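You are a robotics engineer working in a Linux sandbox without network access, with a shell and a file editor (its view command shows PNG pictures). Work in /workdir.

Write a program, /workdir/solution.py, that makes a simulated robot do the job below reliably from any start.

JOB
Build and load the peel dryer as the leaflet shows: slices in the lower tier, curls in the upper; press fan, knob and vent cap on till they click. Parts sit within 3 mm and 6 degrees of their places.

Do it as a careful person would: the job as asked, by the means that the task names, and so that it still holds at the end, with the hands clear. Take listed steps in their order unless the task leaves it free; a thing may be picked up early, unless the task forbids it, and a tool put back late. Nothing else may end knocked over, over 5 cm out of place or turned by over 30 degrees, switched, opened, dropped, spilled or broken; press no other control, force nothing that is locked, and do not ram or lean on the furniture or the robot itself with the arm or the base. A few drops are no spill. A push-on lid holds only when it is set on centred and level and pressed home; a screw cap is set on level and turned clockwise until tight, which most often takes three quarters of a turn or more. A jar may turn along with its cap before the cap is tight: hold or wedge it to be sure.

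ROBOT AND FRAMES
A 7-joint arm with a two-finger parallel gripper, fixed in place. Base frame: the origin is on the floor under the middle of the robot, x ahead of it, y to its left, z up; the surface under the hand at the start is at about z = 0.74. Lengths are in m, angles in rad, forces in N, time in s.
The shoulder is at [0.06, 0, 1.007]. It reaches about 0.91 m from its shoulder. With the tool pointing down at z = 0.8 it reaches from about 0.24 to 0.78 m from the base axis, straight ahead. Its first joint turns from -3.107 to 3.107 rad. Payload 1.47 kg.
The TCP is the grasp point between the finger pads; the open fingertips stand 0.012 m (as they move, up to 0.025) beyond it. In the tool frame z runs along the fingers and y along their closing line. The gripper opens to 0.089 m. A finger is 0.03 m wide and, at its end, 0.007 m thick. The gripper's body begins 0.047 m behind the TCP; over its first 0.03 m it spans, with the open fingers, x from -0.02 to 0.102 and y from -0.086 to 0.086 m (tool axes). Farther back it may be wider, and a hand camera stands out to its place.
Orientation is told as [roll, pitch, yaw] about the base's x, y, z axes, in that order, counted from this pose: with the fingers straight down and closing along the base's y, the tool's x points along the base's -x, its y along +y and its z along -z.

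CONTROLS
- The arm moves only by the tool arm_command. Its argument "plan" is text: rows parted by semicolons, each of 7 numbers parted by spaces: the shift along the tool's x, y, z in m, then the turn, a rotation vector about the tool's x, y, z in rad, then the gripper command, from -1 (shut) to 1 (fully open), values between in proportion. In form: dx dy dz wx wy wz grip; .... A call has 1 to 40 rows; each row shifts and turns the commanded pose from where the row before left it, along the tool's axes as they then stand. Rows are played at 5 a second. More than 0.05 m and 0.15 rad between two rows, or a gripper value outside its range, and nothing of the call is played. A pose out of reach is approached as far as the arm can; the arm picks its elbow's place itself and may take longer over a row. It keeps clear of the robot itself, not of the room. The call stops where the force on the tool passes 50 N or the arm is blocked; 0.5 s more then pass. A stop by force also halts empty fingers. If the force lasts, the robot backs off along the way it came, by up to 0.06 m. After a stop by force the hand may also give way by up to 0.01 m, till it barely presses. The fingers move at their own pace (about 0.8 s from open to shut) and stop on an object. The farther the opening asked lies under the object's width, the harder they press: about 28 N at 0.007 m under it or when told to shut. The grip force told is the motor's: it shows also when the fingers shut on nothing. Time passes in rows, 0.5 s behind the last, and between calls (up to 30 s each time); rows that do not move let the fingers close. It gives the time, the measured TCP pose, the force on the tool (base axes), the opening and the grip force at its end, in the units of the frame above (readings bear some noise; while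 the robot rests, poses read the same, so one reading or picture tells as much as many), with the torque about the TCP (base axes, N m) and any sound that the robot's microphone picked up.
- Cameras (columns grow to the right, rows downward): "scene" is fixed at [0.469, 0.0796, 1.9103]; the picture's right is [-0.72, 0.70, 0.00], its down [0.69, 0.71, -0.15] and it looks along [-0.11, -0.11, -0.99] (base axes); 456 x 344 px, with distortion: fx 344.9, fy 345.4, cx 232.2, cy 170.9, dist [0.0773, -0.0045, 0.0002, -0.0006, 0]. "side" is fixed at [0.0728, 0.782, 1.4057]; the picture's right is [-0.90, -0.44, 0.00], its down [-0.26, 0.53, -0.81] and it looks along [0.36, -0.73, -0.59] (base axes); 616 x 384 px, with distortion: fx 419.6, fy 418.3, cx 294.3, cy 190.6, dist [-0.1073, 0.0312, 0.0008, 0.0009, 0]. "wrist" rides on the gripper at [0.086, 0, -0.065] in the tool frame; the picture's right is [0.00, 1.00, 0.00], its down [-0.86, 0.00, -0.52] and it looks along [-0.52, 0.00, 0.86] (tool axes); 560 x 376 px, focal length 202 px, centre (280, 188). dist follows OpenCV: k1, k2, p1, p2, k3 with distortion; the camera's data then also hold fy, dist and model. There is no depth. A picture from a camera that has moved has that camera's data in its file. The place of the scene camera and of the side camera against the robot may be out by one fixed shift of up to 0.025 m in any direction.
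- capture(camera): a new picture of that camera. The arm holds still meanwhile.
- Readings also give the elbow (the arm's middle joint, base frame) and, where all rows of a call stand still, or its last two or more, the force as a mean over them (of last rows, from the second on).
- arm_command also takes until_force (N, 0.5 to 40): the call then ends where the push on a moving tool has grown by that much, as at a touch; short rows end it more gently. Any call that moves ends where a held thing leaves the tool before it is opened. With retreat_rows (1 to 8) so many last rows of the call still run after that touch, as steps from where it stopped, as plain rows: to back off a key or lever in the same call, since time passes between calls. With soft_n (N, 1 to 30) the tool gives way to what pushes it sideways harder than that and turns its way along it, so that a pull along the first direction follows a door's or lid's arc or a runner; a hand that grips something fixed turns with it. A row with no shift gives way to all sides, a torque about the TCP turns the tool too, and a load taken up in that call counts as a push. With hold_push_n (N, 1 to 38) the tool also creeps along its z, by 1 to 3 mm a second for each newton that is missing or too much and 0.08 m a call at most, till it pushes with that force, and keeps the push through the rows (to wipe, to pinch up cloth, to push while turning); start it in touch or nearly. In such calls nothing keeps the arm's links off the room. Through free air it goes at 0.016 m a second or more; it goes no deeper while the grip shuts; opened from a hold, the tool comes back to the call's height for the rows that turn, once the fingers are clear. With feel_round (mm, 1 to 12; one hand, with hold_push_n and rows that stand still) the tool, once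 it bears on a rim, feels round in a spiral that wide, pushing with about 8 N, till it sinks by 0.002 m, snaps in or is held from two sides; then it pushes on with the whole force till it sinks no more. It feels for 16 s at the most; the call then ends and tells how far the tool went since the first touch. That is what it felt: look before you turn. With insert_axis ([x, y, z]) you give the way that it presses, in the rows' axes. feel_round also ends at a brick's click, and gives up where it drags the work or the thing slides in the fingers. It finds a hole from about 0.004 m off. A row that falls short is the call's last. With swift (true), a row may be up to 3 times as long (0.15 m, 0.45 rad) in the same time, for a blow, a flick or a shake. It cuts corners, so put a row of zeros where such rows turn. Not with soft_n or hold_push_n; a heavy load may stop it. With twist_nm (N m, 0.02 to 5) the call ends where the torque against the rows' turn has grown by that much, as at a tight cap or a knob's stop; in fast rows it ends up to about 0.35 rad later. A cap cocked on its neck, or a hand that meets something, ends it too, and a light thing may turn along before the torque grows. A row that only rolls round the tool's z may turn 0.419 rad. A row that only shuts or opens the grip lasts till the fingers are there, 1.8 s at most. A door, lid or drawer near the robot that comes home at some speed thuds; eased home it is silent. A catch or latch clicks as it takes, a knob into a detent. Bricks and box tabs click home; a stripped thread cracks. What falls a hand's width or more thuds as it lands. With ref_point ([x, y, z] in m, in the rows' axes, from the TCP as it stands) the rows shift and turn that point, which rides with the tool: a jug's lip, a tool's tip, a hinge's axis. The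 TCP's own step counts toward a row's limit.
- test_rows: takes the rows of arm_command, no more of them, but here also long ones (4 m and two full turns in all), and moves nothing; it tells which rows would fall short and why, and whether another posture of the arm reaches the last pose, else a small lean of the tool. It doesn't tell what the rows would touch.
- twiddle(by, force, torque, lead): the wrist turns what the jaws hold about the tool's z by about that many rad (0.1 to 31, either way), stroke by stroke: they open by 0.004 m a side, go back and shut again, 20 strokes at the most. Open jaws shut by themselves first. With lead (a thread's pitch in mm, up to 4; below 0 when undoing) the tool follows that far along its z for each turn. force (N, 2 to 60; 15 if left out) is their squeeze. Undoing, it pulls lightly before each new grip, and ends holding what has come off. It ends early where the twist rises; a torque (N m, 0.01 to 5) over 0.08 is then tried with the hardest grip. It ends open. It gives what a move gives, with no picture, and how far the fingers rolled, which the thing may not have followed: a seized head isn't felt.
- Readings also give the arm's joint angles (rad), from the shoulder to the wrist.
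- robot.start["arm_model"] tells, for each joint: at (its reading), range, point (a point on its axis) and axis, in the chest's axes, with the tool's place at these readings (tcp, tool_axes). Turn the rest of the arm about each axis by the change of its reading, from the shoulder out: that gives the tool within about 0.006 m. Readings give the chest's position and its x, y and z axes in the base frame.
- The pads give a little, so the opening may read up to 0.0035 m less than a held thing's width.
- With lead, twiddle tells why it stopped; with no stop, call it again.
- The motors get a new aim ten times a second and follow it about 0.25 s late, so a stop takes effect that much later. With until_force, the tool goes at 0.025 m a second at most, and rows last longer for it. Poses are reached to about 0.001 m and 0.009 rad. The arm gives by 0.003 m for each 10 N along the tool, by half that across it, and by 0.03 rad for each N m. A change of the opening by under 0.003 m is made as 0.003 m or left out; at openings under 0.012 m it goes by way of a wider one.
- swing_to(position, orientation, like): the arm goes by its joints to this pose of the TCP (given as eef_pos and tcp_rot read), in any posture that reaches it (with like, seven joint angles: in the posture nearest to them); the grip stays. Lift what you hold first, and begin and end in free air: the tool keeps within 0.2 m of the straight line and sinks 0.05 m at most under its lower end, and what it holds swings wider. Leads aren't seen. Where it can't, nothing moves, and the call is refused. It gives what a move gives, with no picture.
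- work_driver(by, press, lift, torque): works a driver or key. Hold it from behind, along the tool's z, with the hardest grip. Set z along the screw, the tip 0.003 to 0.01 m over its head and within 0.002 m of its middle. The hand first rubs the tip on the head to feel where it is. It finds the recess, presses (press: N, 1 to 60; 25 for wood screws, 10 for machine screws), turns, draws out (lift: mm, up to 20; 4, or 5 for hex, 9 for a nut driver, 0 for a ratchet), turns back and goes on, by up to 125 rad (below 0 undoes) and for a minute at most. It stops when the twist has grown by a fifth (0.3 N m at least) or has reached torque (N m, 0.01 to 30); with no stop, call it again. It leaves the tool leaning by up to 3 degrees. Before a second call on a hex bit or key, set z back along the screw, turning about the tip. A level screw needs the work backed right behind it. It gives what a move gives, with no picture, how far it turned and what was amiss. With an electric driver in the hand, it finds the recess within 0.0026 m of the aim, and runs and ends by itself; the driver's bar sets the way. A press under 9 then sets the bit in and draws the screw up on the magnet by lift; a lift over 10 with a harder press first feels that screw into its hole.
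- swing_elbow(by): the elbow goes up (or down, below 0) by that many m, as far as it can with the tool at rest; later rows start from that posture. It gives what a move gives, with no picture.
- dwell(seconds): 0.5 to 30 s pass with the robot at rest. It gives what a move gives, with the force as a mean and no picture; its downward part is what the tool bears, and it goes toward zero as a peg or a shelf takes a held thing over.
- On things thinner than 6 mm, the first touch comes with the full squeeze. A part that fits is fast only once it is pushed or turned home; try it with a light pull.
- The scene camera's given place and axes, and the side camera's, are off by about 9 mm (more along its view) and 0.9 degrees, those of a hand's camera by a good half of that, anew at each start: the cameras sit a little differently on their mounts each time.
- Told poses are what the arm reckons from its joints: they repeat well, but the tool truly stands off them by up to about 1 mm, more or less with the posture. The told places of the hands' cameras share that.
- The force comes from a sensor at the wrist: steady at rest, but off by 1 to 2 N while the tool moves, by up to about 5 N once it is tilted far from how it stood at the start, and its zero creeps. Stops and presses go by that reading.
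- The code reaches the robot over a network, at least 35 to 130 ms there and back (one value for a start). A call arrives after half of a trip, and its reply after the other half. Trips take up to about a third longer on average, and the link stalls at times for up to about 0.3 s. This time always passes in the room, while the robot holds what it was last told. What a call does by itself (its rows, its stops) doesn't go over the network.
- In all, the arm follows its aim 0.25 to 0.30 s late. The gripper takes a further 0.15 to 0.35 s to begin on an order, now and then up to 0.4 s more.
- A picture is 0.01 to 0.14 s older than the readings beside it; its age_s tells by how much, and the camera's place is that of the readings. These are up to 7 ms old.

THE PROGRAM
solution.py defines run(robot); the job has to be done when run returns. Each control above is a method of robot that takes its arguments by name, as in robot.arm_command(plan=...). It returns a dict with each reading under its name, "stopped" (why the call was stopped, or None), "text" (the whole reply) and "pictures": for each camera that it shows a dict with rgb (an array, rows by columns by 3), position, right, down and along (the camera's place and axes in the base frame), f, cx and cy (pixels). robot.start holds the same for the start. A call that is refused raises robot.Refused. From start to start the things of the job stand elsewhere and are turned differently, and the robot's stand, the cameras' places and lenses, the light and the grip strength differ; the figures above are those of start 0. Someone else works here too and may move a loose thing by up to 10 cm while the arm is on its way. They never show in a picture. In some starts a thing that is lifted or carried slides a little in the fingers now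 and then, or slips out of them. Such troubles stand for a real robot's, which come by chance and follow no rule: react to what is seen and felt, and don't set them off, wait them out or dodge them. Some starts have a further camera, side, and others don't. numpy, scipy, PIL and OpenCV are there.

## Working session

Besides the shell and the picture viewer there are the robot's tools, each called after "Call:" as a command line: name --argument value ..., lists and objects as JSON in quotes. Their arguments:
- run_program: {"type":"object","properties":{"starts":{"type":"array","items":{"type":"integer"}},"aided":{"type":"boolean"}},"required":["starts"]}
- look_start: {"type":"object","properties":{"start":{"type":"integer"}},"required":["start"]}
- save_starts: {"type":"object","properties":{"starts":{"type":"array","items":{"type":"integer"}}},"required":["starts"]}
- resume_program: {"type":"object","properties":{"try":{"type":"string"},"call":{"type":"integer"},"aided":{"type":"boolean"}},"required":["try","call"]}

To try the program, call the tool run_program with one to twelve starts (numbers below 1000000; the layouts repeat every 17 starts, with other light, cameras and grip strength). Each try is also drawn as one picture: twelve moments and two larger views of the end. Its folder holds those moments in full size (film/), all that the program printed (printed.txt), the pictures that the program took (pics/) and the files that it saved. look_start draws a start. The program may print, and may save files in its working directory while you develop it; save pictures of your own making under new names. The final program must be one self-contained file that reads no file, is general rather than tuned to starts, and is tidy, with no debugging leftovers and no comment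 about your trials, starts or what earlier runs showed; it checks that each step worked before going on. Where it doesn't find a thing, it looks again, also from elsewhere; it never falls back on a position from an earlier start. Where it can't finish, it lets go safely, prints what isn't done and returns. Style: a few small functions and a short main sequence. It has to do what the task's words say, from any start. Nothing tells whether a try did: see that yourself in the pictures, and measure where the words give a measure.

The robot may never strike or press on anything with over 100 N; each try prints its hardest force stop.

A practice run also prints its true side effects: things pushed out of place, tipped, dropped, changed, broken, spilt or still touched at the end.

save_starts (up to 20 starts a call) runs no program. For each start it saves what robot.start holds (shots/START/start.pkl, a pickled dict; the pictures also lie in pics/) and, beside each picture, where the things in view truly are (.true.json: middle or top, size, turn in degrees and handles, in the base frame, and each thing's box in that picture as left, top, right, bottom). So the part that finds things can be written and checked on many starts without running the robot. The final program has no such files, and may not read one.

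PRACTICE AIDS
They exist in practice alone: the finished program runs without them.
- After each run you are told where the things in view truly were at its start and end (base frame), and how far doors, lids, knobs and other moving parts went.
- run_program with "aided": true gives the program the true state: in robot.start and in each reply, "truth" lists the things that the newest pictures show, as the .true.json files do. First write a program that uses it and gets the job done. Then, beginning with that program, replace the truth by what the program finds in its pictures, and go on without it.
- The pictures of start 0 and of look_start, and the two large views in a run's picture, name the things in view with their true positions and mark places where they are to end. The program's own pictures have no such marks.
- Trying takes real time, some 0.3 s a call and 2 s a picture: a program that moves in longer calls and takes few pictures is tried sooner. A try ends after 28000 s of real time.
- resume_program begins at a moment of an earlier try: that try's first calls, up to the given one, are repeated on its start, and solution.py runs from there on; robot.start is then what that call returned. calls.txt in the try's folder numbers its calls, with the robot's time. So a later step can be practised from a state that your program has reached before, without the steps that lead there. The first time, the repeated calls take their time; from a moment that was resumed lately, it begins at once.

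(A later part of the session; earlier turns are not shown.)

View /workdir/runs/014_start1/film.png

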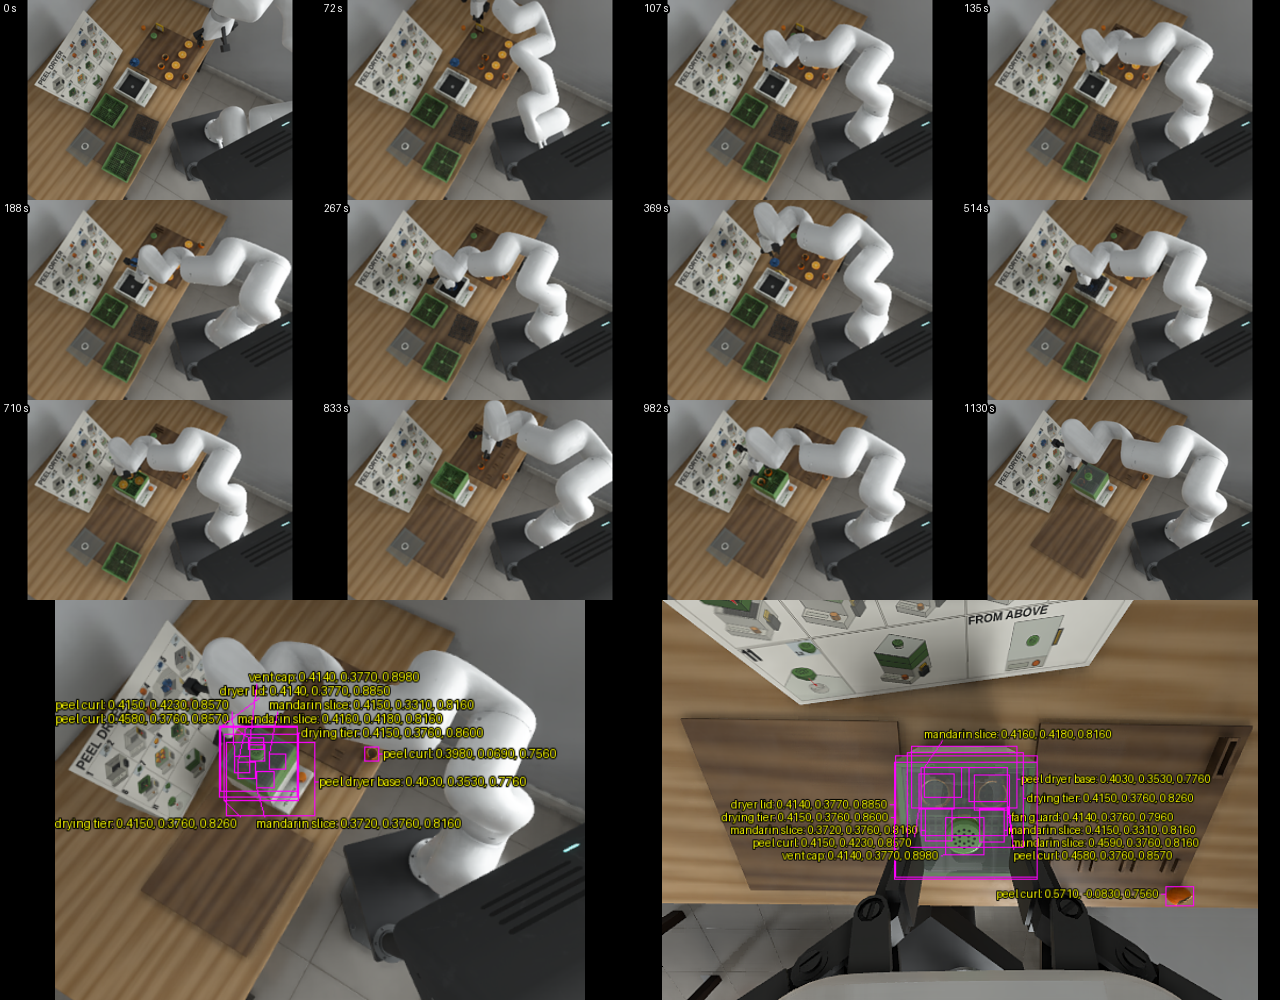

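```bash
cd /workdir && ls && wc -l src/*.py
```

```text
arm0.py
build.sh
cal.pkl
cal0.pkl
cal3.pkl
data.py
debug.py
dev.py
edge.py
exp_head.py
kin.py
last.sh
lib.py
m1.py
m3.py
m5.py
mkcal.py
montage.py
mv.py
old
pics
r5.py
runs
shots
show.py
solution.py
src
start0
step.sh
survey.pkl
t.py
t2.py
t3.py
t4.py
v
  131 src/a_geo.py
  114 src/b_kinds.py
  176 src/c_vision.py
   32 src/d_world.py
   80 src/e_arm.py
  144 src/f_bench.py
  289 src/g_job.py
  966 total
```

```bash
cd /workdir && cat src/a_geo.py src/b_kinds.py src/c_vision.py
```

```text
"""Builds and loads the peel dryer, guided by the hand camera and by touch.

Lengths are in mm. A pose is a 4x4 matrix. The hand's frame has z up along the fingers, y along their closing
line and the camera on its -x side; a part's frame lies at the middle of its underside.
"""
from copy import copy
from dataclasses import dataclass
from itertools import product

import cv2
import numpy as np
from numpy import pi, radians
from numpy.linalg import inv, norm
from scipy.optimize import least_squares
from scipy.spatial.transform import Rotation

TABLE = 740.0
SHOULDER = np.array([60.0, 0.0])


class Trouble(Exception):
    """A step did not work."""


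# ---------------------------------------------------------------- geometry

def pose(x=0.0, y=0.0, z=0.0, roll=0.0, pitch=0.0, yaw=0.0):
    T = np.eye(4)
    T[:3, :3] = Rotation.from_euler("xyz", [roll, pitch, yaw]).as_matrix()
    T[:3, 3] = x, y, z
    return T


def numbers(T):
    """The six arguments of pose() that give T."""
    return np.r_[T[:3, 3], Rotation.from_matrix(T[:3, :3]).as_euler("xyz")]


def apply(T, points):
    return np.asarray(points, float) @ T[:3, :3].T + T[:3, 3]


def bearing(T):
    return np.arctan2(T[1, 3] - SHOULDER[1], T[0, 3] - SHOULDER[0])


def angle(A, B):
    return Rotation.from_matrix(A[:3, :3].T @ B[:3, :3]).magnitude()


def apart(A, B):
    return norm(A[:2, 3] - B[:2, 3])


def line(a, b, count=16):
    """Points along an edge, each followed by the edge's direction."""
    a, b = np.array(a, float), np.array(b, float)
    return np.c_[np.linspace(a, b, count + 2)[1:-1], np.tile((b - a) / norm(b - a), (count, 1))]


def frame(x, y, z):
    corners = [(x, y, z), (-x, y, z), (-x, -y, z), (x, -y, z)]
    return np.vstack([line(a, b, int(np.clip(norm(np.subtract(a, b)) / 4, 7, 24)))
                      for a, b in zip(corners, corners[1:] + corners[:1])])


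def circle(radius, z, count=40):
    a = np.arange(count) * 2 * pi / count
    return np.c_[radius * np.cos(a), radius * np.sin(a), z + 0 * a, -np.sin(a), np.cos(a), 0 * a]


def box(x0, x1, y0, y1, z0, z1):
    """A convex solid: rows of planes that are negative inside."""
    return np.c_[np.vstack([np.eye(3), -np.eye(3)]), [-x1, -y1, -z1, x0, y0, z0]]


def drum(radius, z0, z1):
    return np.vstack([np.c_[circle(1, 0, 16)[:, :3], np.full(16, -radius)], [0, 0, 1, -z1], [0, 0, -1, z0]])


def walls(outer, inner, z0, z1):
    return [box(inner, outer, -outer, outer, z0, z1) @ pose(yaw=k * pi / 2) for k in range(4)]


def moved(solids, T):
    back = inv(T)
    return [solid @ back for solid in solids]


def clearance(points, solids):
    return min((s[:, :3] @ points.T + s[:, 3:]).max(axis=0).min() for s in solids)


def hidden(points, eye, solids):
    """Which points the solids hide from the eye."""
    found = np.zeros(len(points), bool)
    for s in solids:
        here, slope = points @ s[:, :3].T + s[:, 3] + 0.4, (eye - points) @ s[:, :3].T + 1e-9
        enter = np.where(slope < 0, -here / slope, 0).max(axis=1)
        found |= enter < np.where(slope > 0, -here / slope, 1).min(axis=1)
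    return found


def fingertip(opening):
    """How far the fingertips stand beyond the grasp point."""
    return np.sqrt(55 ** 2 - (opening / 2 - 9) ** 2) - 30




def hand_solids(opening):
    """What the fingers hide from the camera."""
    low, half = -fingertip(opening), opening / 2
    finger = [box(-17, 17, half, half + 9, low - 2, 20), box(-17, 17, half, half + 16, low + 5, 45),
              box(-22, 22, half, half + 45, low + 42, 90)]
    return finger + moved(finger, pose(yaw=pi))


def shell(x0, x1, y0, y1, z0, z1, pitch):
    """Points on the faces of a box."""
    axes = [np.linspace(a, b, int((b - a) / pitch) + 2) for a, b in ((x0, x1), (y0, y1), (z0, z1))]
    points = np.array(list(product(*axes)))
    return points[((points == [x0, y0, z0]) | (points == [x1, y1, z1])).any(axis=1)]


def hand_points(opening):
    """Points on the fingers, the gripper's body and the wrist."""
    low, half = -fingertip(opening), opening / 2
    finger = np.vstack([shell(-15, 15, half, half + 7, low, low + 7, 3.5), shell(-15, 15, half, half + 13.3, low + 7, low + 38, 6),
                        shell(-19, 19, half + 8, half + 42, low + 38, 50, 12)])
    return np.vstack([finger, finger * [1, -1, 1], shell(-102, 20, -86, 86, 47, 77, 22), shell(-55, 55, -55, 55, 77, 280, 50)])
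# ---------------------------------------------------------------- the parts

def green(r, g, b):
    return g > 1.15 * np.maximum(r, b)


def blue(r, g, b):
    return (b > 1.4 * r) & (b > 1.15 * g)


def orange(r, g, b):
    return (b < 0.4 * r) & (g < 0.64 * r)


def amber(r, g, b):
    return (b < 0.6 * r) & (g > 0.62 * r) & (g < 0.88 * r) & (r > 0.6)


def yellow(r, g, b):
    return (b < 0.42 * r) & (g > 0.76 * r)


def grey(r, g, b):
    return np.minimum(np.minimum(r, g), b) > 0.7 * np.maximum(np.maximum(r, g), b)


def white(r, g, b):
    return grey(r, g, b) & (g > 0.6)


def dark(r, g, b):
    return grey(r, g, b) & (g < 0.6)


@dataclass(eq=False)
class Kind:
    """A part's looks and shape: sharp edges, rings that show only in its silhouette, and points of its colour."""
    name: str
    edges: list
    solids: list
    colour: object
    patch: np.ndarray
    rings: list = ()
    period: float = 0.0
    count: int = 1
    share: float = 0.8
    tilt: float = 0.003

    def __post_init__(self):
        self.outline = [*self.edges, *self.rings][0]
        self.edges, self.rings = (np.vstack([np.zeros((0, 6)), *part]) for part in (self.edges, self.rings))
        points = np.vstack([self.edges, self.rings])[:, :3]
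        self.radius, self.bounds = norm(points[:, :2], axis=1).max(), np.vstack([points[::3], points[::3] * [1, 1, 0]])


BASE = Kind("base", [np.vstack([frame(70, 70, 72), frame(64, 64, 72)]), frame(58, 58, 20.6)],
            walls(70, 64, 0, 72) + walls(64, 58, 0, 48) + [box(-70, 70, -118, -70, 0, 26), box(70, 86, -29, 29, 0, 36)],
            grey, frame(67, 67, 72), period=pi / 2)
LEAFLET = Kind("leaflet", [line((0, -210, 5), (0, 210, 5), 80), line((0, -210, 5), (153, -210, 260), 40), line((0, 210, 5), (153, 210, 260), 40)],
               [np.vstack([box(0, 200, -210, 210, 0, 260), [-0.857, 0, 0.515, -2.6]])], white, line((12, -200, 5), (12, 200, 5), 40), period=pi)
FILTER = Kind("filter", [frame(4, 25, 54), *(line((x, y, 14), (x, y, 54), 6) for x in (4, -4) for y in (25, -25)),
                         *(line((-3.5, y, 0), (3.5, y, 0), 7) for y in (25, -25))],
              [box(-4, 4, -25, 25, 0, 54)], yellow, frame(1.5, 21, 54), period=pi)
KNOB = Kind("knob", [circle(12.5, 17)], [drum(13, 0, 17)], orange, np.vstack([circle(3, 17), circle(8, 17)]),
            rings=[circle(12.5, 17), circle(13.6, 0.5)])
FAN = Kind("fan", [circle(29.2, 1.5), circle(8.9, 20.7, 20)], [drum(9, 0, 20.7), drum(28, 0, 1.5)], blue, circle(20, 2))
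GUARD = Kind("guard", [frame(63, 63, 3), circle(9, 15.5, 20)], [box(-63, 63, -63, 63, 0, 3), drum(9, 3, 15.5)], dark,
             frame(60, 60, 3), period=pi / 2, tilt=0.03)
TIER = Kind("tier", [np.vstack([frame(70, 70, 40), frame(64, 64, 40)]), circle(8, 30, 20), frame(70, 70, 6)],
            walls(70, 64, 6, 40) + [box(-64, 64, -64, 64, 0, 7), box(-60, 60, -1.5, 1.5, 7, 15), box(-1.5, 1.5, -60, 60, 7, 15), drum(8, 7, 30)],
            green, frame(67, 67, 40), period=pi / 2, count=2, tilt=0.03)
SLICE = Kind("slice", [circle(22.4, 8.2)], [drum(24.5, 0, 8)], amber, np.vstack([circle(8, 8), circle(16, 8)]),
             rings=[circle(24.3, 8), circle(24.3, 0)], count=4)
CURL = Kind("curl", [circle(14.6, 20.3)], [drum(20, 0, 20.3)], orange, circle(18.5, 16),
            rings=[circle(np.sqrt(20.1 ** 2 - (z - 10.3) ** 2), z) for z in np.linspace(0, 20.6, 5)], count=4, share=0.4, tilt=0.2)
LID = Kind("lid", [frame(70, 70, 9.5), circle(16, 22), circle(12.4, 22)], [box(-70, 70, -70, 70, 0, 9.5), drum(16, 9, 22)], white,
           circle(14.2, 22), period=pi / 2, tilt=0.03)
CAP = Kind("cap", [], [drum(19, 9, 20)], green, circle(14.5, 20), rings=[circle(19, 17.8), circle(19, 9)])
LOOSE = [FILTER, KNOB, FAN, GUARD, TIER, SLICE, CURL, LID, CAP]


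@dataclass
class Step:
    """How a part is gripped and where it goes.

    width: across the grip. tips: height of the fingertips on the part. seats: places in the base's frame.
    entry: how far above its seat the part first meets the dryer. fall: how far above its seat it is let go.
    offsets: shifts of the fingers across the part. soft: food. clicks: height of the top that is pressed.
    """
    kind: Kind
    width: float
    tips: float
    seats: list
    entry: float
    fall: float = 0.0
    offsets: tuple = (0,)
    soft: bool = False
    clicks: float = 0.0


def quarters(z):
    return [pose(x, y, z) for x in (31, -31) for y in (31, -31)]


STEPS = [Step(FILTER, 8, 45, [pose(78, 0, 4)], 32, fall=25),
         Step(KNOB, 27, 5, [pose(38, -97, 27.5)], 8.5, clicks=17),
         Step(FAN, 18, 12, [pose(z=25)], 9, clicks=21),
         Step(GUARD, 18, 5, [pose(z=48)], 24),
         Step(TIER, 16, 17.5, [pose(z=66)], 6),
         Step(SLICE, 49, 2.5, quarters(73), 8, fall=7, offsets=(11, -11), soft=True),
         Step(TIER, 16, 17.5, [pose(z=100)], 6),
         Step(CURL, 39.5, 6.5, quarters(107), 8, fall=3, offsets=(7, -7), soft=True),
         Step(LID, 32, 12, [pose(z=134)], 6),
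         Step(CAP, 38, 11, [pose(z=148)], 8, clicks=20)]
# ---------------------------------------------------------------- seeing

class Camera:
    """Where the camera sits on the hand, and what white looks like to it."""
    def __init__(self):
        self.mount = pose(-86.35, 0, 64.45, pitch=radians(-31.15)) @ pose(roll=pi, yaw=pi / 2)
        self.white = np.full(3, 0.7, np.float32)


@dataclass(eq=False)
class Thing:
    kind: Kind
    pose: np.ndarray
    score: float = 1.0

    def solids(self):
        return moved(self.kind.solids, self.pose)


def sample(image, uv):
    uv = uv.astype(np.float32)
    return cv2.remap(image, uv[..., 0], uv[..., 1], cv2.INTER_CUBIC, borderMode=cv2.BORDER_REPLICATE)


def grain(image, faint=0.12):
    """Per pixel, the cosine and sine of twice the edge's direction, fading where the edge is faint."""
    soft = cv2.GaussianBlur(np.log(np.maximum(image, 0) + 0.1), (0, 0), 0.6)
    gx, gy = cv2.Sobel(soft, -1, 1, 0, scale=0.25), cv2.Sobel(soft, -1, 0, 1, scale=0.25)
    xx, xy, yy = (gx * gx).sum(-1), (gx * gy).sum(-1), (gy * gy).sum(-1)
    return np.dstack([yy - xx, -2 * xy]) / (xx + yy + faint ** 2)[..., None]


def doubled(direction):
    angle = 2 * np.arctan2(direction[:, 1], direction[:, 0])
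    return np.c_[np.cos(angle), np.sin(angle)]


class View:
    """One picture, with the hand's pose and the solids that may hide things in it."""
    def __init__(self, camera, picture, hand, solids):
        self.camera, self.hand, self.solids = camera, hand, solids
        self.image = picture["rgb"].astype(np.float32) / 255
        self.focal, self.centre = picture["f"], np.array([picture["cx"], picture["cy"]])
        self.light, self.grain = self.image ** 2.2, grain(self.image)

    def behind(self, solids):
        view = copy(self)
        view.solids = self.solids + solids
        return view

    def in_hand(self, solids):
        view = copy(self)
        view.hand, view.solids = np.eye(4), solids
        return view

    def project(self, points):
        seen = apply(inv(self.hand @ self.camera.mount), points)
        return seen[..., :2] / np.maximum(seen[..., 2:], 1) * self.focal + self.centre

    def inside(self, uv):
        return ((uv > 4) & (uv < np.array(self.image.shape[1::-1]) - 5)).all(axis=-1)

    def colours(self, points):
        return sample(self.image, self.project(points)) / self.camera.white

    def sees(self, points, solids=()):
        eye = (self.hand @ self.camera.mount)[:3, 3]
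        return self.inside(self.project(points)) & ~hidden(points, eye, [*self.solids, *solids])

    def tints(self, colour, points):
        """For each of the points that is in sight, whether it has the colour."""
        return colour(*self.colours(points[None])[0].T)[self.sees(points)]

    def trace(self, kind, T):
        """The edge points of a part at T that are in sight, their pixels and their directions."""
        edges = kind.edges[self.sees(apply(T, kind.edges[:, :3]), moved(kind.solids, T))]
        if len(kind.rings):
            points = apply(T, kind.rings[:, :3])
            hull = cv2.convexHull(self.project(points).astype(np.float32), returnPoints=False)[:, 0]
            edges = np.vstack([edges, kind.rings[hull[self.sees(points[hull])]]])
        uv = self.project(apply(T, edges[:, :3]))
        along = self.project(apply(T, edges[:, :3] + 0.1 * edges[:, 3:])) - uv
        return edges[:, :3], uv, along / (norm(along, axis=1, keepdims=True) + 1e-9)

    def marks(self, kind, T, window):
        """Edge points of the part, the picture's strongest edge near each, and that edge's normal."""
        points, uv, along = self.trace(kind, T)
        across, steps = along[:, ::-1] * [1, -1], np.arange(-window - 1, window + 1.1, 0.25)
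        if not len(uv):
            return points, uv, across
        probe = uv[:, None] + steps[:, None] * across[:, None]
        profile = sum(sample(self.light, probe + k * along[:, None]) for k in (-1, 0, 1)) / 3
        contrast = norm(profile[:, 6:] - profile[:, :-6], axis=-1)
        middle = contrast[:, 1:-1]
        peaks = np.where((middle >= contrast[:, 2:]) & (middle > contrast[:, :-2]), middle, 0)
        best = (peaks * np.exp(-(steps[4:-4] / window) ** 2)).argmax(axis=1)
        rows = np.arange(len(uv))
        a, b, c = (contrast[rows, best + k] for k in range(3))
        shift = steps[best + 4] + 0.125 * (a - c) / np.minimum(a - 2 * b + c, -1e-6)
        ok = peaks[rows, best] > 0.1 * profile.mean(axis=(1, 2))
        return points[ok], (uv + shift[:, None] * across)[ok], across[ok]

    def search(self, kind, T, span):
        """Likely poses of a part within span of T, in T's plane, the best first."""
        cell = 1.0 if span + kind.radius < 100 else max(2.0, kind.radius / 55)
        size = int(kind.radius / cell) + 2
        axis = np.arange(-int(span / cell) - size, int(span / cell) + size + 1) * cell
        grid = apply(T, np.dstack([*np.meshgrid(axis, axis), np.full((len(axis),) * 2, kind.outline[0, 2])]))
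        flat, valid = self.colours(grid), self.inside(self.project(grid))
        layers = [*np.moveaxis(grain(flat) * valid[..., None], -1, 0), kind.colour(*np.moveaxis(flat, -1, 0)) & valid]

        def response(layer, points, weights):
            kernel = np.zeros((2 * size + 1,) * 2, np.float32)
            np.add.at(kernel, tuple(np.rint(points[:, 1::-1] / cell).astype(int).T + size), weights / len(points))
            return cv2.filter2D(layer.astype(np.float32), -1, kernel, borderType=cv2.BORDER_CONSTANT)

        yaws, scores = np.arange(-kind.period / 2, kind.period / 2 + 1e-6, 2.5 * cell / kind.radius), []
        for yaw in yaws:
            turn = pose(yaw=yaw)
            points, weights = apply(turn, kind.outline[:, :3]), doubled(apply(turn, kind.outline[:, 3:]))
            shape = response(layers[0], points, weights[:, 0]) + response(layers[1], points, weights[:, 1])
            scores.append(shape * np.minimum(0.15 + 2 * response(layers[2], apply(turn, kind.patch[:, :3]), 1), 1))
        best, found = np.max(scores, axis=0), []
        best[np.hypot(*np.meshgrid(axis, axis)) > span] = 0
        while len(found) < kind.count + 2 and best.max() > 0.15:
            row, column = np.unravel_index(best.argmax(), best.shape)
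            found.append(T @ pose(axis[column], axis[row], yaw=yaws[np.argmax([s[row, column] for s in scores])]))
            cv2.circle(best, (int(column), int(row)), size, 0, -1)
        return found


def fit(kind, T, views, slack):
    """Settles a part's pose on its edges; slack tells how far each of the six numbers may be out."""
    x, slack = np.zeros(6), np.asarray(slack, float) + 1e-9
    for window in (4, 3, 2.5, 2, 1.5, 1.5):
        marks = [view.marks(kind, T @ pose(*x), window) for view in views]

        def misses(x):
            at = T @ pose(*x)
            return np.concatenate([((view.project(apply(at, points)) - uv) * across).sum(axis=1)
                                   for view, (points, uv, across) in zip(views, marks)])

        miss, step = misses(x), np.zeros(6)
        J = np.array([misses(x + d) - miss for d in np.eye(6) * 1e-4]).T / 1e-4
        for _ in range(4):
            weighted = J.T / (1 + ((miss + J @ step) * 4 / window) ** 2)
            step = -np.linalg.solve(weighted @ J + np.diag(slack ** -2), weighted @ miss + x * slack ** -2)
        x = x + step
    return T @ pose(*x)


def support(kind, T, views):
    """How well the pictures bear out a part at T, from 0 to 1."""
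    votes = []
    for view in views:
        _, uv, along = view.trace(kind, T)
        if len(uv):
            votes.extend((sample(view.grain, uv[None])[0] * doubled(along)).sum(axis=1))
    return np.sum(votes) / (len(votes) + 0.1 * len(kind.outline))


def likeness(kind, T, views):
    """The support of the part's edges, scaled down where its colour is missing."""
    tints = np.concatenate([view.tints(kind.colour, apply(T, kind.patch[:, :3])) for view in views])
    return support(kind, T, views) * min(1.0, tints.sum() / (kind.share * max(len(tints), 1)))


def settle(kind, T, views, heights=(0,)):
    """The best fit near T, tried from several heights along the line of sight and, if the part can rock, tilts."""
    ray = (views[0].hand @ views[0].camera.mount)[:3, 3] - T[:3, 3]
    starts = [pose(*ray * height / ray[2]) @ T for height in heights]
    if kind.tilt > 0.1:
        level = pose(*apply(T, [0, 0, 10]), yaw=numbers(T)[5])
        starts += [level @ pose(roll=0.4 * np.cos(a), pitch=0.4 * np.sin(a)) @ pose(z=-10) for a in np.arange(6) * pi / 3]
    fits = [fit(kind, start, views, [6, 6, 6 if len(views) > 1 else 1, kind.tilt, kind.tilt, 0.1 * bool(kind.period)]) for start in starts]
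    return max((Thing(kind, T, likeness(kind, T, views)) for T in fits), key=lambda thing: thing.score)
```

```bash
cd /workdir && cat src/d_world.py src/e_arm.py src/f_bench.py
```

```text
def nearest_turn(T, like, period):
    """The pose that looks the same as T and is turned most nearly as like is."""
    turn = numbers(inv(T) @ like)[5]
    return T @ pose(yaw=np.round(turn / period) * period if period else turn)


def calibrate(camera, views, base):
    """Finds the camera's true place on the hand from views of the base, and returns the base's pose."""
    marks, mount = [], camera.mount
    for view in views:
        fits = [fit(BASE, T, [view], [9, 9, 9, 0.03, 0.03, 0.1])
                for height in (-14, -7, 0, 7, 14) for T in view.search(BASE, base @ pose(z=height), 30)[:1]]
        best = max(fits, key=lambda T: support(BASE, T, [view]), default=base)
        if support(BASE, best, [view]) > 0.7:
            marks.append((view, *view.marks(BASE, nearest_turn(best, base, BASE.period), 1.5)))
    if len(marks) < 4:
        raise Trouble("the base is not clearly seen")

    def misses(x):
        camera.mount, at = mount @ pose(*x[:6]), base @ pose(*x[6:])
        return np.concatenate([((view.project(apply(at, points)) - uv) * across).sum(axis=1) for view, points, uv, across in marks]
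                              + [x / [6, 6, 9, 0.02, 0.02, 0.02, 50, 50, 0.01, 0.001, 0.001, 0.2]])

    x = least_squares(misses, np.zeros(12), x_scale="jac", loss="soft_l1", f_scale=0.4).x
    camera.mount, base = mount @ pose(*x[:6]), base @ pose(*x[6:])
    rim = np.vstack([view.colours(apply(base, BASE.patch[None, :, :3]))[0] for view, *_ in marks])
    camera.white = camera.white * np.median(rim, axis=0)
    panel = line((-60, -95, 26), (60, -95, 26))[:, :3]
    return max((base @ pose(yaw=k * pi / 2) for k in range(4)),
               key=lambda T: sum(view.tints(white, apply(T, panel)).sum() for view, *_ in marks))


# ---------------------------------------------------------------- moving

class Arm:
    """The robot's controls in terms of hand poses, with a model of its joints."""
    TOOL = np.array([-1.0, 1.0, -1.0])

    def __init__(self, robot):
        self.robot, self.asked, self.sounds = robot, 89.0, ""
        self.model = {name: np.array(value, float) for name, value in robot.start["arm_model"].items()}
        self.read(robot.start)
        self.aim = self.hand

    def read(self, reply):
        self.hand = pose(*np.multiply(reply["eef_pos"], 1000), *reply["tcp_rot"])
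        self.opening, self.squeeze = reply["opening"] * 1000, reply["grasp_force"]
        self.joints, self.stopped = np.array(reply["joint angles"]), reply.get("stopped")
        self.sounds += str(reply.get("heard") or "")

    def forward(self, joints):
        """The hand's pose at these joint angles, and its Jacobian."""
        R, shift, axes, points = np.eye(3), np.array(self.robot.start["chest position"]), [], []
        for axis, point, turn in zip(self.model["axis"], self.model["point"], joints - self.model["at"]):
            axes.append(R @ axis)
            points.append(R @ point + shift)
            R = R @ cv2.Rodrigues(axis * turn)[0]
            shift = points[-1] - R @ point
        T, tcp = np.eye(4), R @ self.model["tcp"] + shift
        T[:3, :3], T[:3, 3] = R @ self.model["tool_axes"].T * self.TOOL, tcp * 1000
        return T, np.c_[np.cross(axes, tcp - points), axes].T

    def joints_for(self, T):
        """Joint angles, elbow up and well within their ranges, that reach T; None if there are none."""
        joints = np.array([bearing(T), 0.3, 0, 2.0, 0, 0.9, (bearing(T) - np.arctan2(-T[0, 1], T[1, 1])) % (2 * pi) - pi])
        for _ in range(15):
            at, J = self.forward(joints)
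            miss = np.r_[(T - at)[:3, 3] / 1000, cv2.Rodrigues(T[:3, :3] @ at[:3, :3].T)[0][:, 0]]
            if np.abs(miss).max() < 1e-4:
                low, high = self.model["range"].T
                return joints if (joints > low + 0.2).all() and (joints < high - 0.2).all() and joints[1] > -0.6 and joints[3] > 0.68 else None
            J[:, 2] = 0
            step = np.linalg.solve(J.T @ J + 1e-4 * np.eye(7), J.T @ miss)
            joints = joints + step * min(1, 0.5 / np.abs(step).max())
        return None

    def reaches(self, *poses):
        return all(self.joints_for(T) is not None for T in poses)

    def swing(self, T):
        try:
            self.read(self.robot.swing_to(position=(T[:3, 3] / 1000).tolist(), orientation=numbers(T)[3:].tolist(),
                                          like=self.joints_for(T).tolist()))
        except self.robot.Refused as refusal:
            raise Trouble("the arm cannot swing there") from refusal
        self.aim = self.hand if self.stopped else T
        if self.stopped:
            raise Trouble(f"a swing was stopped: {self.stopped}")

    def play(self, rows, **options):
        grip = self.asked / 44.5 - 1
        self.read(self.robot.arm_command(plan="; ".join(" ".join(f"{x:.6f}" for x in (*row, grip)) for row in rows), **options))

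    def move(self, T, pace=12, **options):
        """Goes straight to T, pace mm a row. Returns whether it got there unhindered."""
        change = inv(self.aim) @ T
        shift, turn = change[:3, 3], Rotation.from_matrix(change[:3, :3]).as_rotvec()
        count = int(np.clip(np.ceil(max(norm(shift) / pace, norm(turn) / 0.05)), 1, 40))
        self.play([np.r_[Rotation.from_rotvec(-turn * k / count).apply(shift) / 1000, turn] * np.tile(self.TOOL, 2) / count
                   for k in range(count)], **options)
        self.aim = self.hand if self.stopped else pose(*0.25 * (self.hand - T)[:3, 3]) @ T
        return not self.stopped

    def grip(self, opening):
        self.asked = float(np.clip(opening, 0, 89))
        self.play(np.zeros((3, 6)))

    def push(self, force):
        self.play(np.zeros((12, 6)), hold_push_n=force)
        self.aim = self.hand


# ---------------------------------------------------------------- the bench

SURE = 0.45


class Bench:
    """What is known of the bench: the dryer so far, the loose things, and what the hand holds."""
    def __init__(self, robot):
        self.arm, self.camera = Arm(robot), Camera()
        self.base, self.built, self.loose, self.leaflet = None, [], [], []
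        self.held, self.origin, self.rounds = None, None, 0

    def dryer(self, but=None):
        return moved([solid for thing in self.built if thing is not but for solid in thing.solids()], self.base) if self.built else []

    def obstacles(self, but=None):
        return self.dryer() + self.leaflet + [solid for thing in self.loose if thing is not but for solid in thing.solids()]

    def look(self):
        picture = self.arm.robot.capture(camera="wrist")["pictures"]["wrist"]
        near = hand_solids(self.arm.opening) + (self.held.solids() if self.held else [])
        return View(self.camera, picture, self.arm.hand, moved(near, self.arm.hand) + self.leaflet)

    def travel(self, target):
        """Swings to the target by the lowest route that keeps clear of everything known."""
        arm, points = self.arm, hand_points(self.arm.opening)
        if self.held:
            points = np.vstack([points, apply(self.held.pose, self.held.kind.bounds)])
        solids = self.obstacles() + [box(-2000, 2000, -2000, 2000, 0, TABLE + 8)]

        def raised(T, height):
            options = (pose(-back * np.cos(bearing(T)), -back * np.sin(bearing(T)), max(height - T[2, 3], 0)) @ T
                       for back in (0, 40, -40, 80, -80, 120, -120, 180, 240))
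            return [option for option in options if arm.reaches(option)][:1]

        def room(route):
            joints = [arm.joints] + [arm.joints_for(T) for T in route]
            return min(clearance(apply(arm.forward(q)[0], points), solids)
                       for a, b in zip(joints, joints[1:]) for q in np.linspace(a, b, int(np.abs(b - a).max() / 0.08) + 6)[1:])

        if not arm.reaches(target):
            raise Trouble("out of reach")
        wanted, best = min(20, 0.7 * min(clearance(apply(T, points), solids) for T in (arm.hand, target))), None
        for height in (0, TABLE + 150, TABLE + 220, TABLE + 290, TABLE + 360):
            route = [via for T in (arm.hand, target) if T[2, 3] < height for via in raised(T, height)] + [target]
            best = max(best or (-np.inf,), (room(route), route), key=lambda option: option[0])
            if best[0] >= wanted:
                break
        if best[0] < min(wanted, 3):
            raise Trouble("no clear way")
        for T in best[1]:
            arm.swing(T)

    def look_from(self, poses):
        views = []
        for T in poses:
            try:
                self.travel(T)
                views.append(self.look())
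            except Trouble:
                continue
        return views

    def overviews(self, azimuth):
        """Pictures of the whole bench, from other spots in each round."""
        shift, self.rounds = (0, 9, -9)[self.rounds % 3], self.rounds + 1
        spots = [(-32, 440, 0), (-26, 620, 35), (0, 540, 35), (26, 620, 35), (32, 440, 0)]
        return self.look_from(pose(yaw=azimuth + radians(turn + shift)) @ pose(reach, 0, TABLE + 320 + abs(3 * shift), pitch=radians(lean), yaw=pi)
                              for turn, reach, lean in spots)

    def refresh(self, views, span):
        """Brings the list of loose things up to date with what these pictures show."""
        views, found = [view.behind(self.dryer()) for view in views], []
        for thing in self.loose:
            showing = [view for view in views if view.sees(apply(thing.pose, thing.kind.outline[:, :3])).mean() > 0.8]
            found.append(settle(thing.kind, thing.pose, showing) if showing else thing)
        for view, kind in product(views, LOOSE):
            for T in view.search(kind, pose(*apply(view.hand, [-50, 0, 0])[:2], TABLE + 8), span):
                known = any(thing.kind is kind and thing.score > 0.7 and apart(thing.pose, T) < 12 for thing in found)
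                if not known and apart(T, self.base) > 70 and likeness(kind, T, [view]) > 0.15:
                    found.append(settle(kind, T, [view] + [other for other in views if other is not view], (0, -8, 7)))
        self.loose = []
        for thing in sorted(found, key=lambda thing: -thing.score):
            if thing.score > SURE and all(apart(thing.pose, other.pose) > min(thing.kind.radius, other.kind.radius) for other in self.loose):
                self.loose.append(thing)

    def survey(self):
        views = self.overviews(np.arctan2(self.base[1, 3], self.base[0, 3]))
        self.refresh(views, 400)

    def begin(self):
        """Finds the base, calibrates the camera on it, and finds the leaflet and the parts."""
        start = np.arctan2(self.arm.hand[1, 3], self.arm.hand[0, 3])
        for turn in (0, 0.7, -0.7, 1.4, -1.4):
            first = self.look_from([pose(yaw=start + turn) @ pose(430, 0, TABLE + 390, pitch=radians(15), yaw=pi)])
            found = [settle(BASE, T, first) for view in first for T in view.search(BASE, pose(*view.hand[:2, 3], TABLE), 520)]
            base = max(found, key=lambda thing: thing.score, default=None)
            if base and base.score > 0.65:
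                break
        else:
            raise Trouble("the base was not found")
        x, y, _, _, _, yaw = numbers(base.pose)
        far = self.overviews(np.arctan2(y, x))
        self.find_leaflet(far, pose(x, y, TABLE, yaw=bearing(base.pose)))
        near = self.look_from(pose(x, y, TABLE + height, yaw=bearing(base.pose) + radians(turn)) @ pose(25)
                              for turn, height in ((45, 260), (135, 190), (225, 260), (315, 190)))
        self.base = calibrate(self.camera, near + first + far[::2], pose(x, y, TABLE, yaw=yaw))
        self.built = [Thing(BASE, np.eye(4))]
        self.refresh([view.behind(self.leaflet) for view in first + far], 400)

    def find_leaflet(self, views, near):
        fits = [fit(LEAFLET, T, views, [20, 20, 2, 0.005, 0.02, 0.1]) for view in views for T in view.search(LEAFLET, near, 450)[:2]]
        best = max(fits, key=lambda T: likeness(LEAFLET, T, views), default=None)
        if best is not None and likeness(LEAFLET, best, views) > 0.6:
            self.leaflet = moved(LEAFLET.solids, best)

    def track(self, views):
        """Measures anew where the dryer stands, by its topmost frame."""
        top = [thing for thing in self.built if thing.kind in (BASE, TIER, LID)][-1]
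        kind, was = top.kind, self.base @ top.pose
        views = [view.behind(self.dryer(but=top)) for view in views]
        T = fit(kind, was, views, [5, 5, 1, 0.002, 0.002, 0.05])
        if likeness(kind, T, views) < 0.6:
            fits = [T] + [fit(kind, nearest_turn(start, was, kind.period), views, [5, 5, 1, 0.002, 0.002, 0.05])
                          for view in views for start in view.search(kind, was, 120)]
            T = max(fits, key=lambda T: likeness(kind, T, views))
        if likeness(kind, T, views) < SURE:
            raise Trouble("the dryer is not clearly seen")
        self.base = T @ inv(top.pose)

    def watch_held(self, views):
        """Measures how the held part sits in the fingers; a slide is believed only where it shows plainly."""
        kind, was = self.held.kind, self.held.pose
        views = [view.in_hand(hand_solids(self.arm.opening)) for view in views]
        turn = 0.1 * bool(kind.period)
        kept = fit(kind, was, views, [2, 2, 0.3, min(kind.tilt, 0.03), min(kind.tilt, 0.03), turn])
        slid = max((fit(kind, pose(z=-drop) @ was, views, [4, 4, 4, 0.03, 0.1, turn]) for drop in (0, 3, 6, 9)),
                   key=lambda T: likeness(kind, T, views))
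        T = slid if likeness(kind, slid, views) > likeness(kind, kept, views) + 0.06 else kept
        if likeness(kind, T, views) < 0.3:
            raise Trouble(f"the {kind.name} is not seen in the fingers")
        self.held = Thing(kind, T, likeness(kind, T, views))
```

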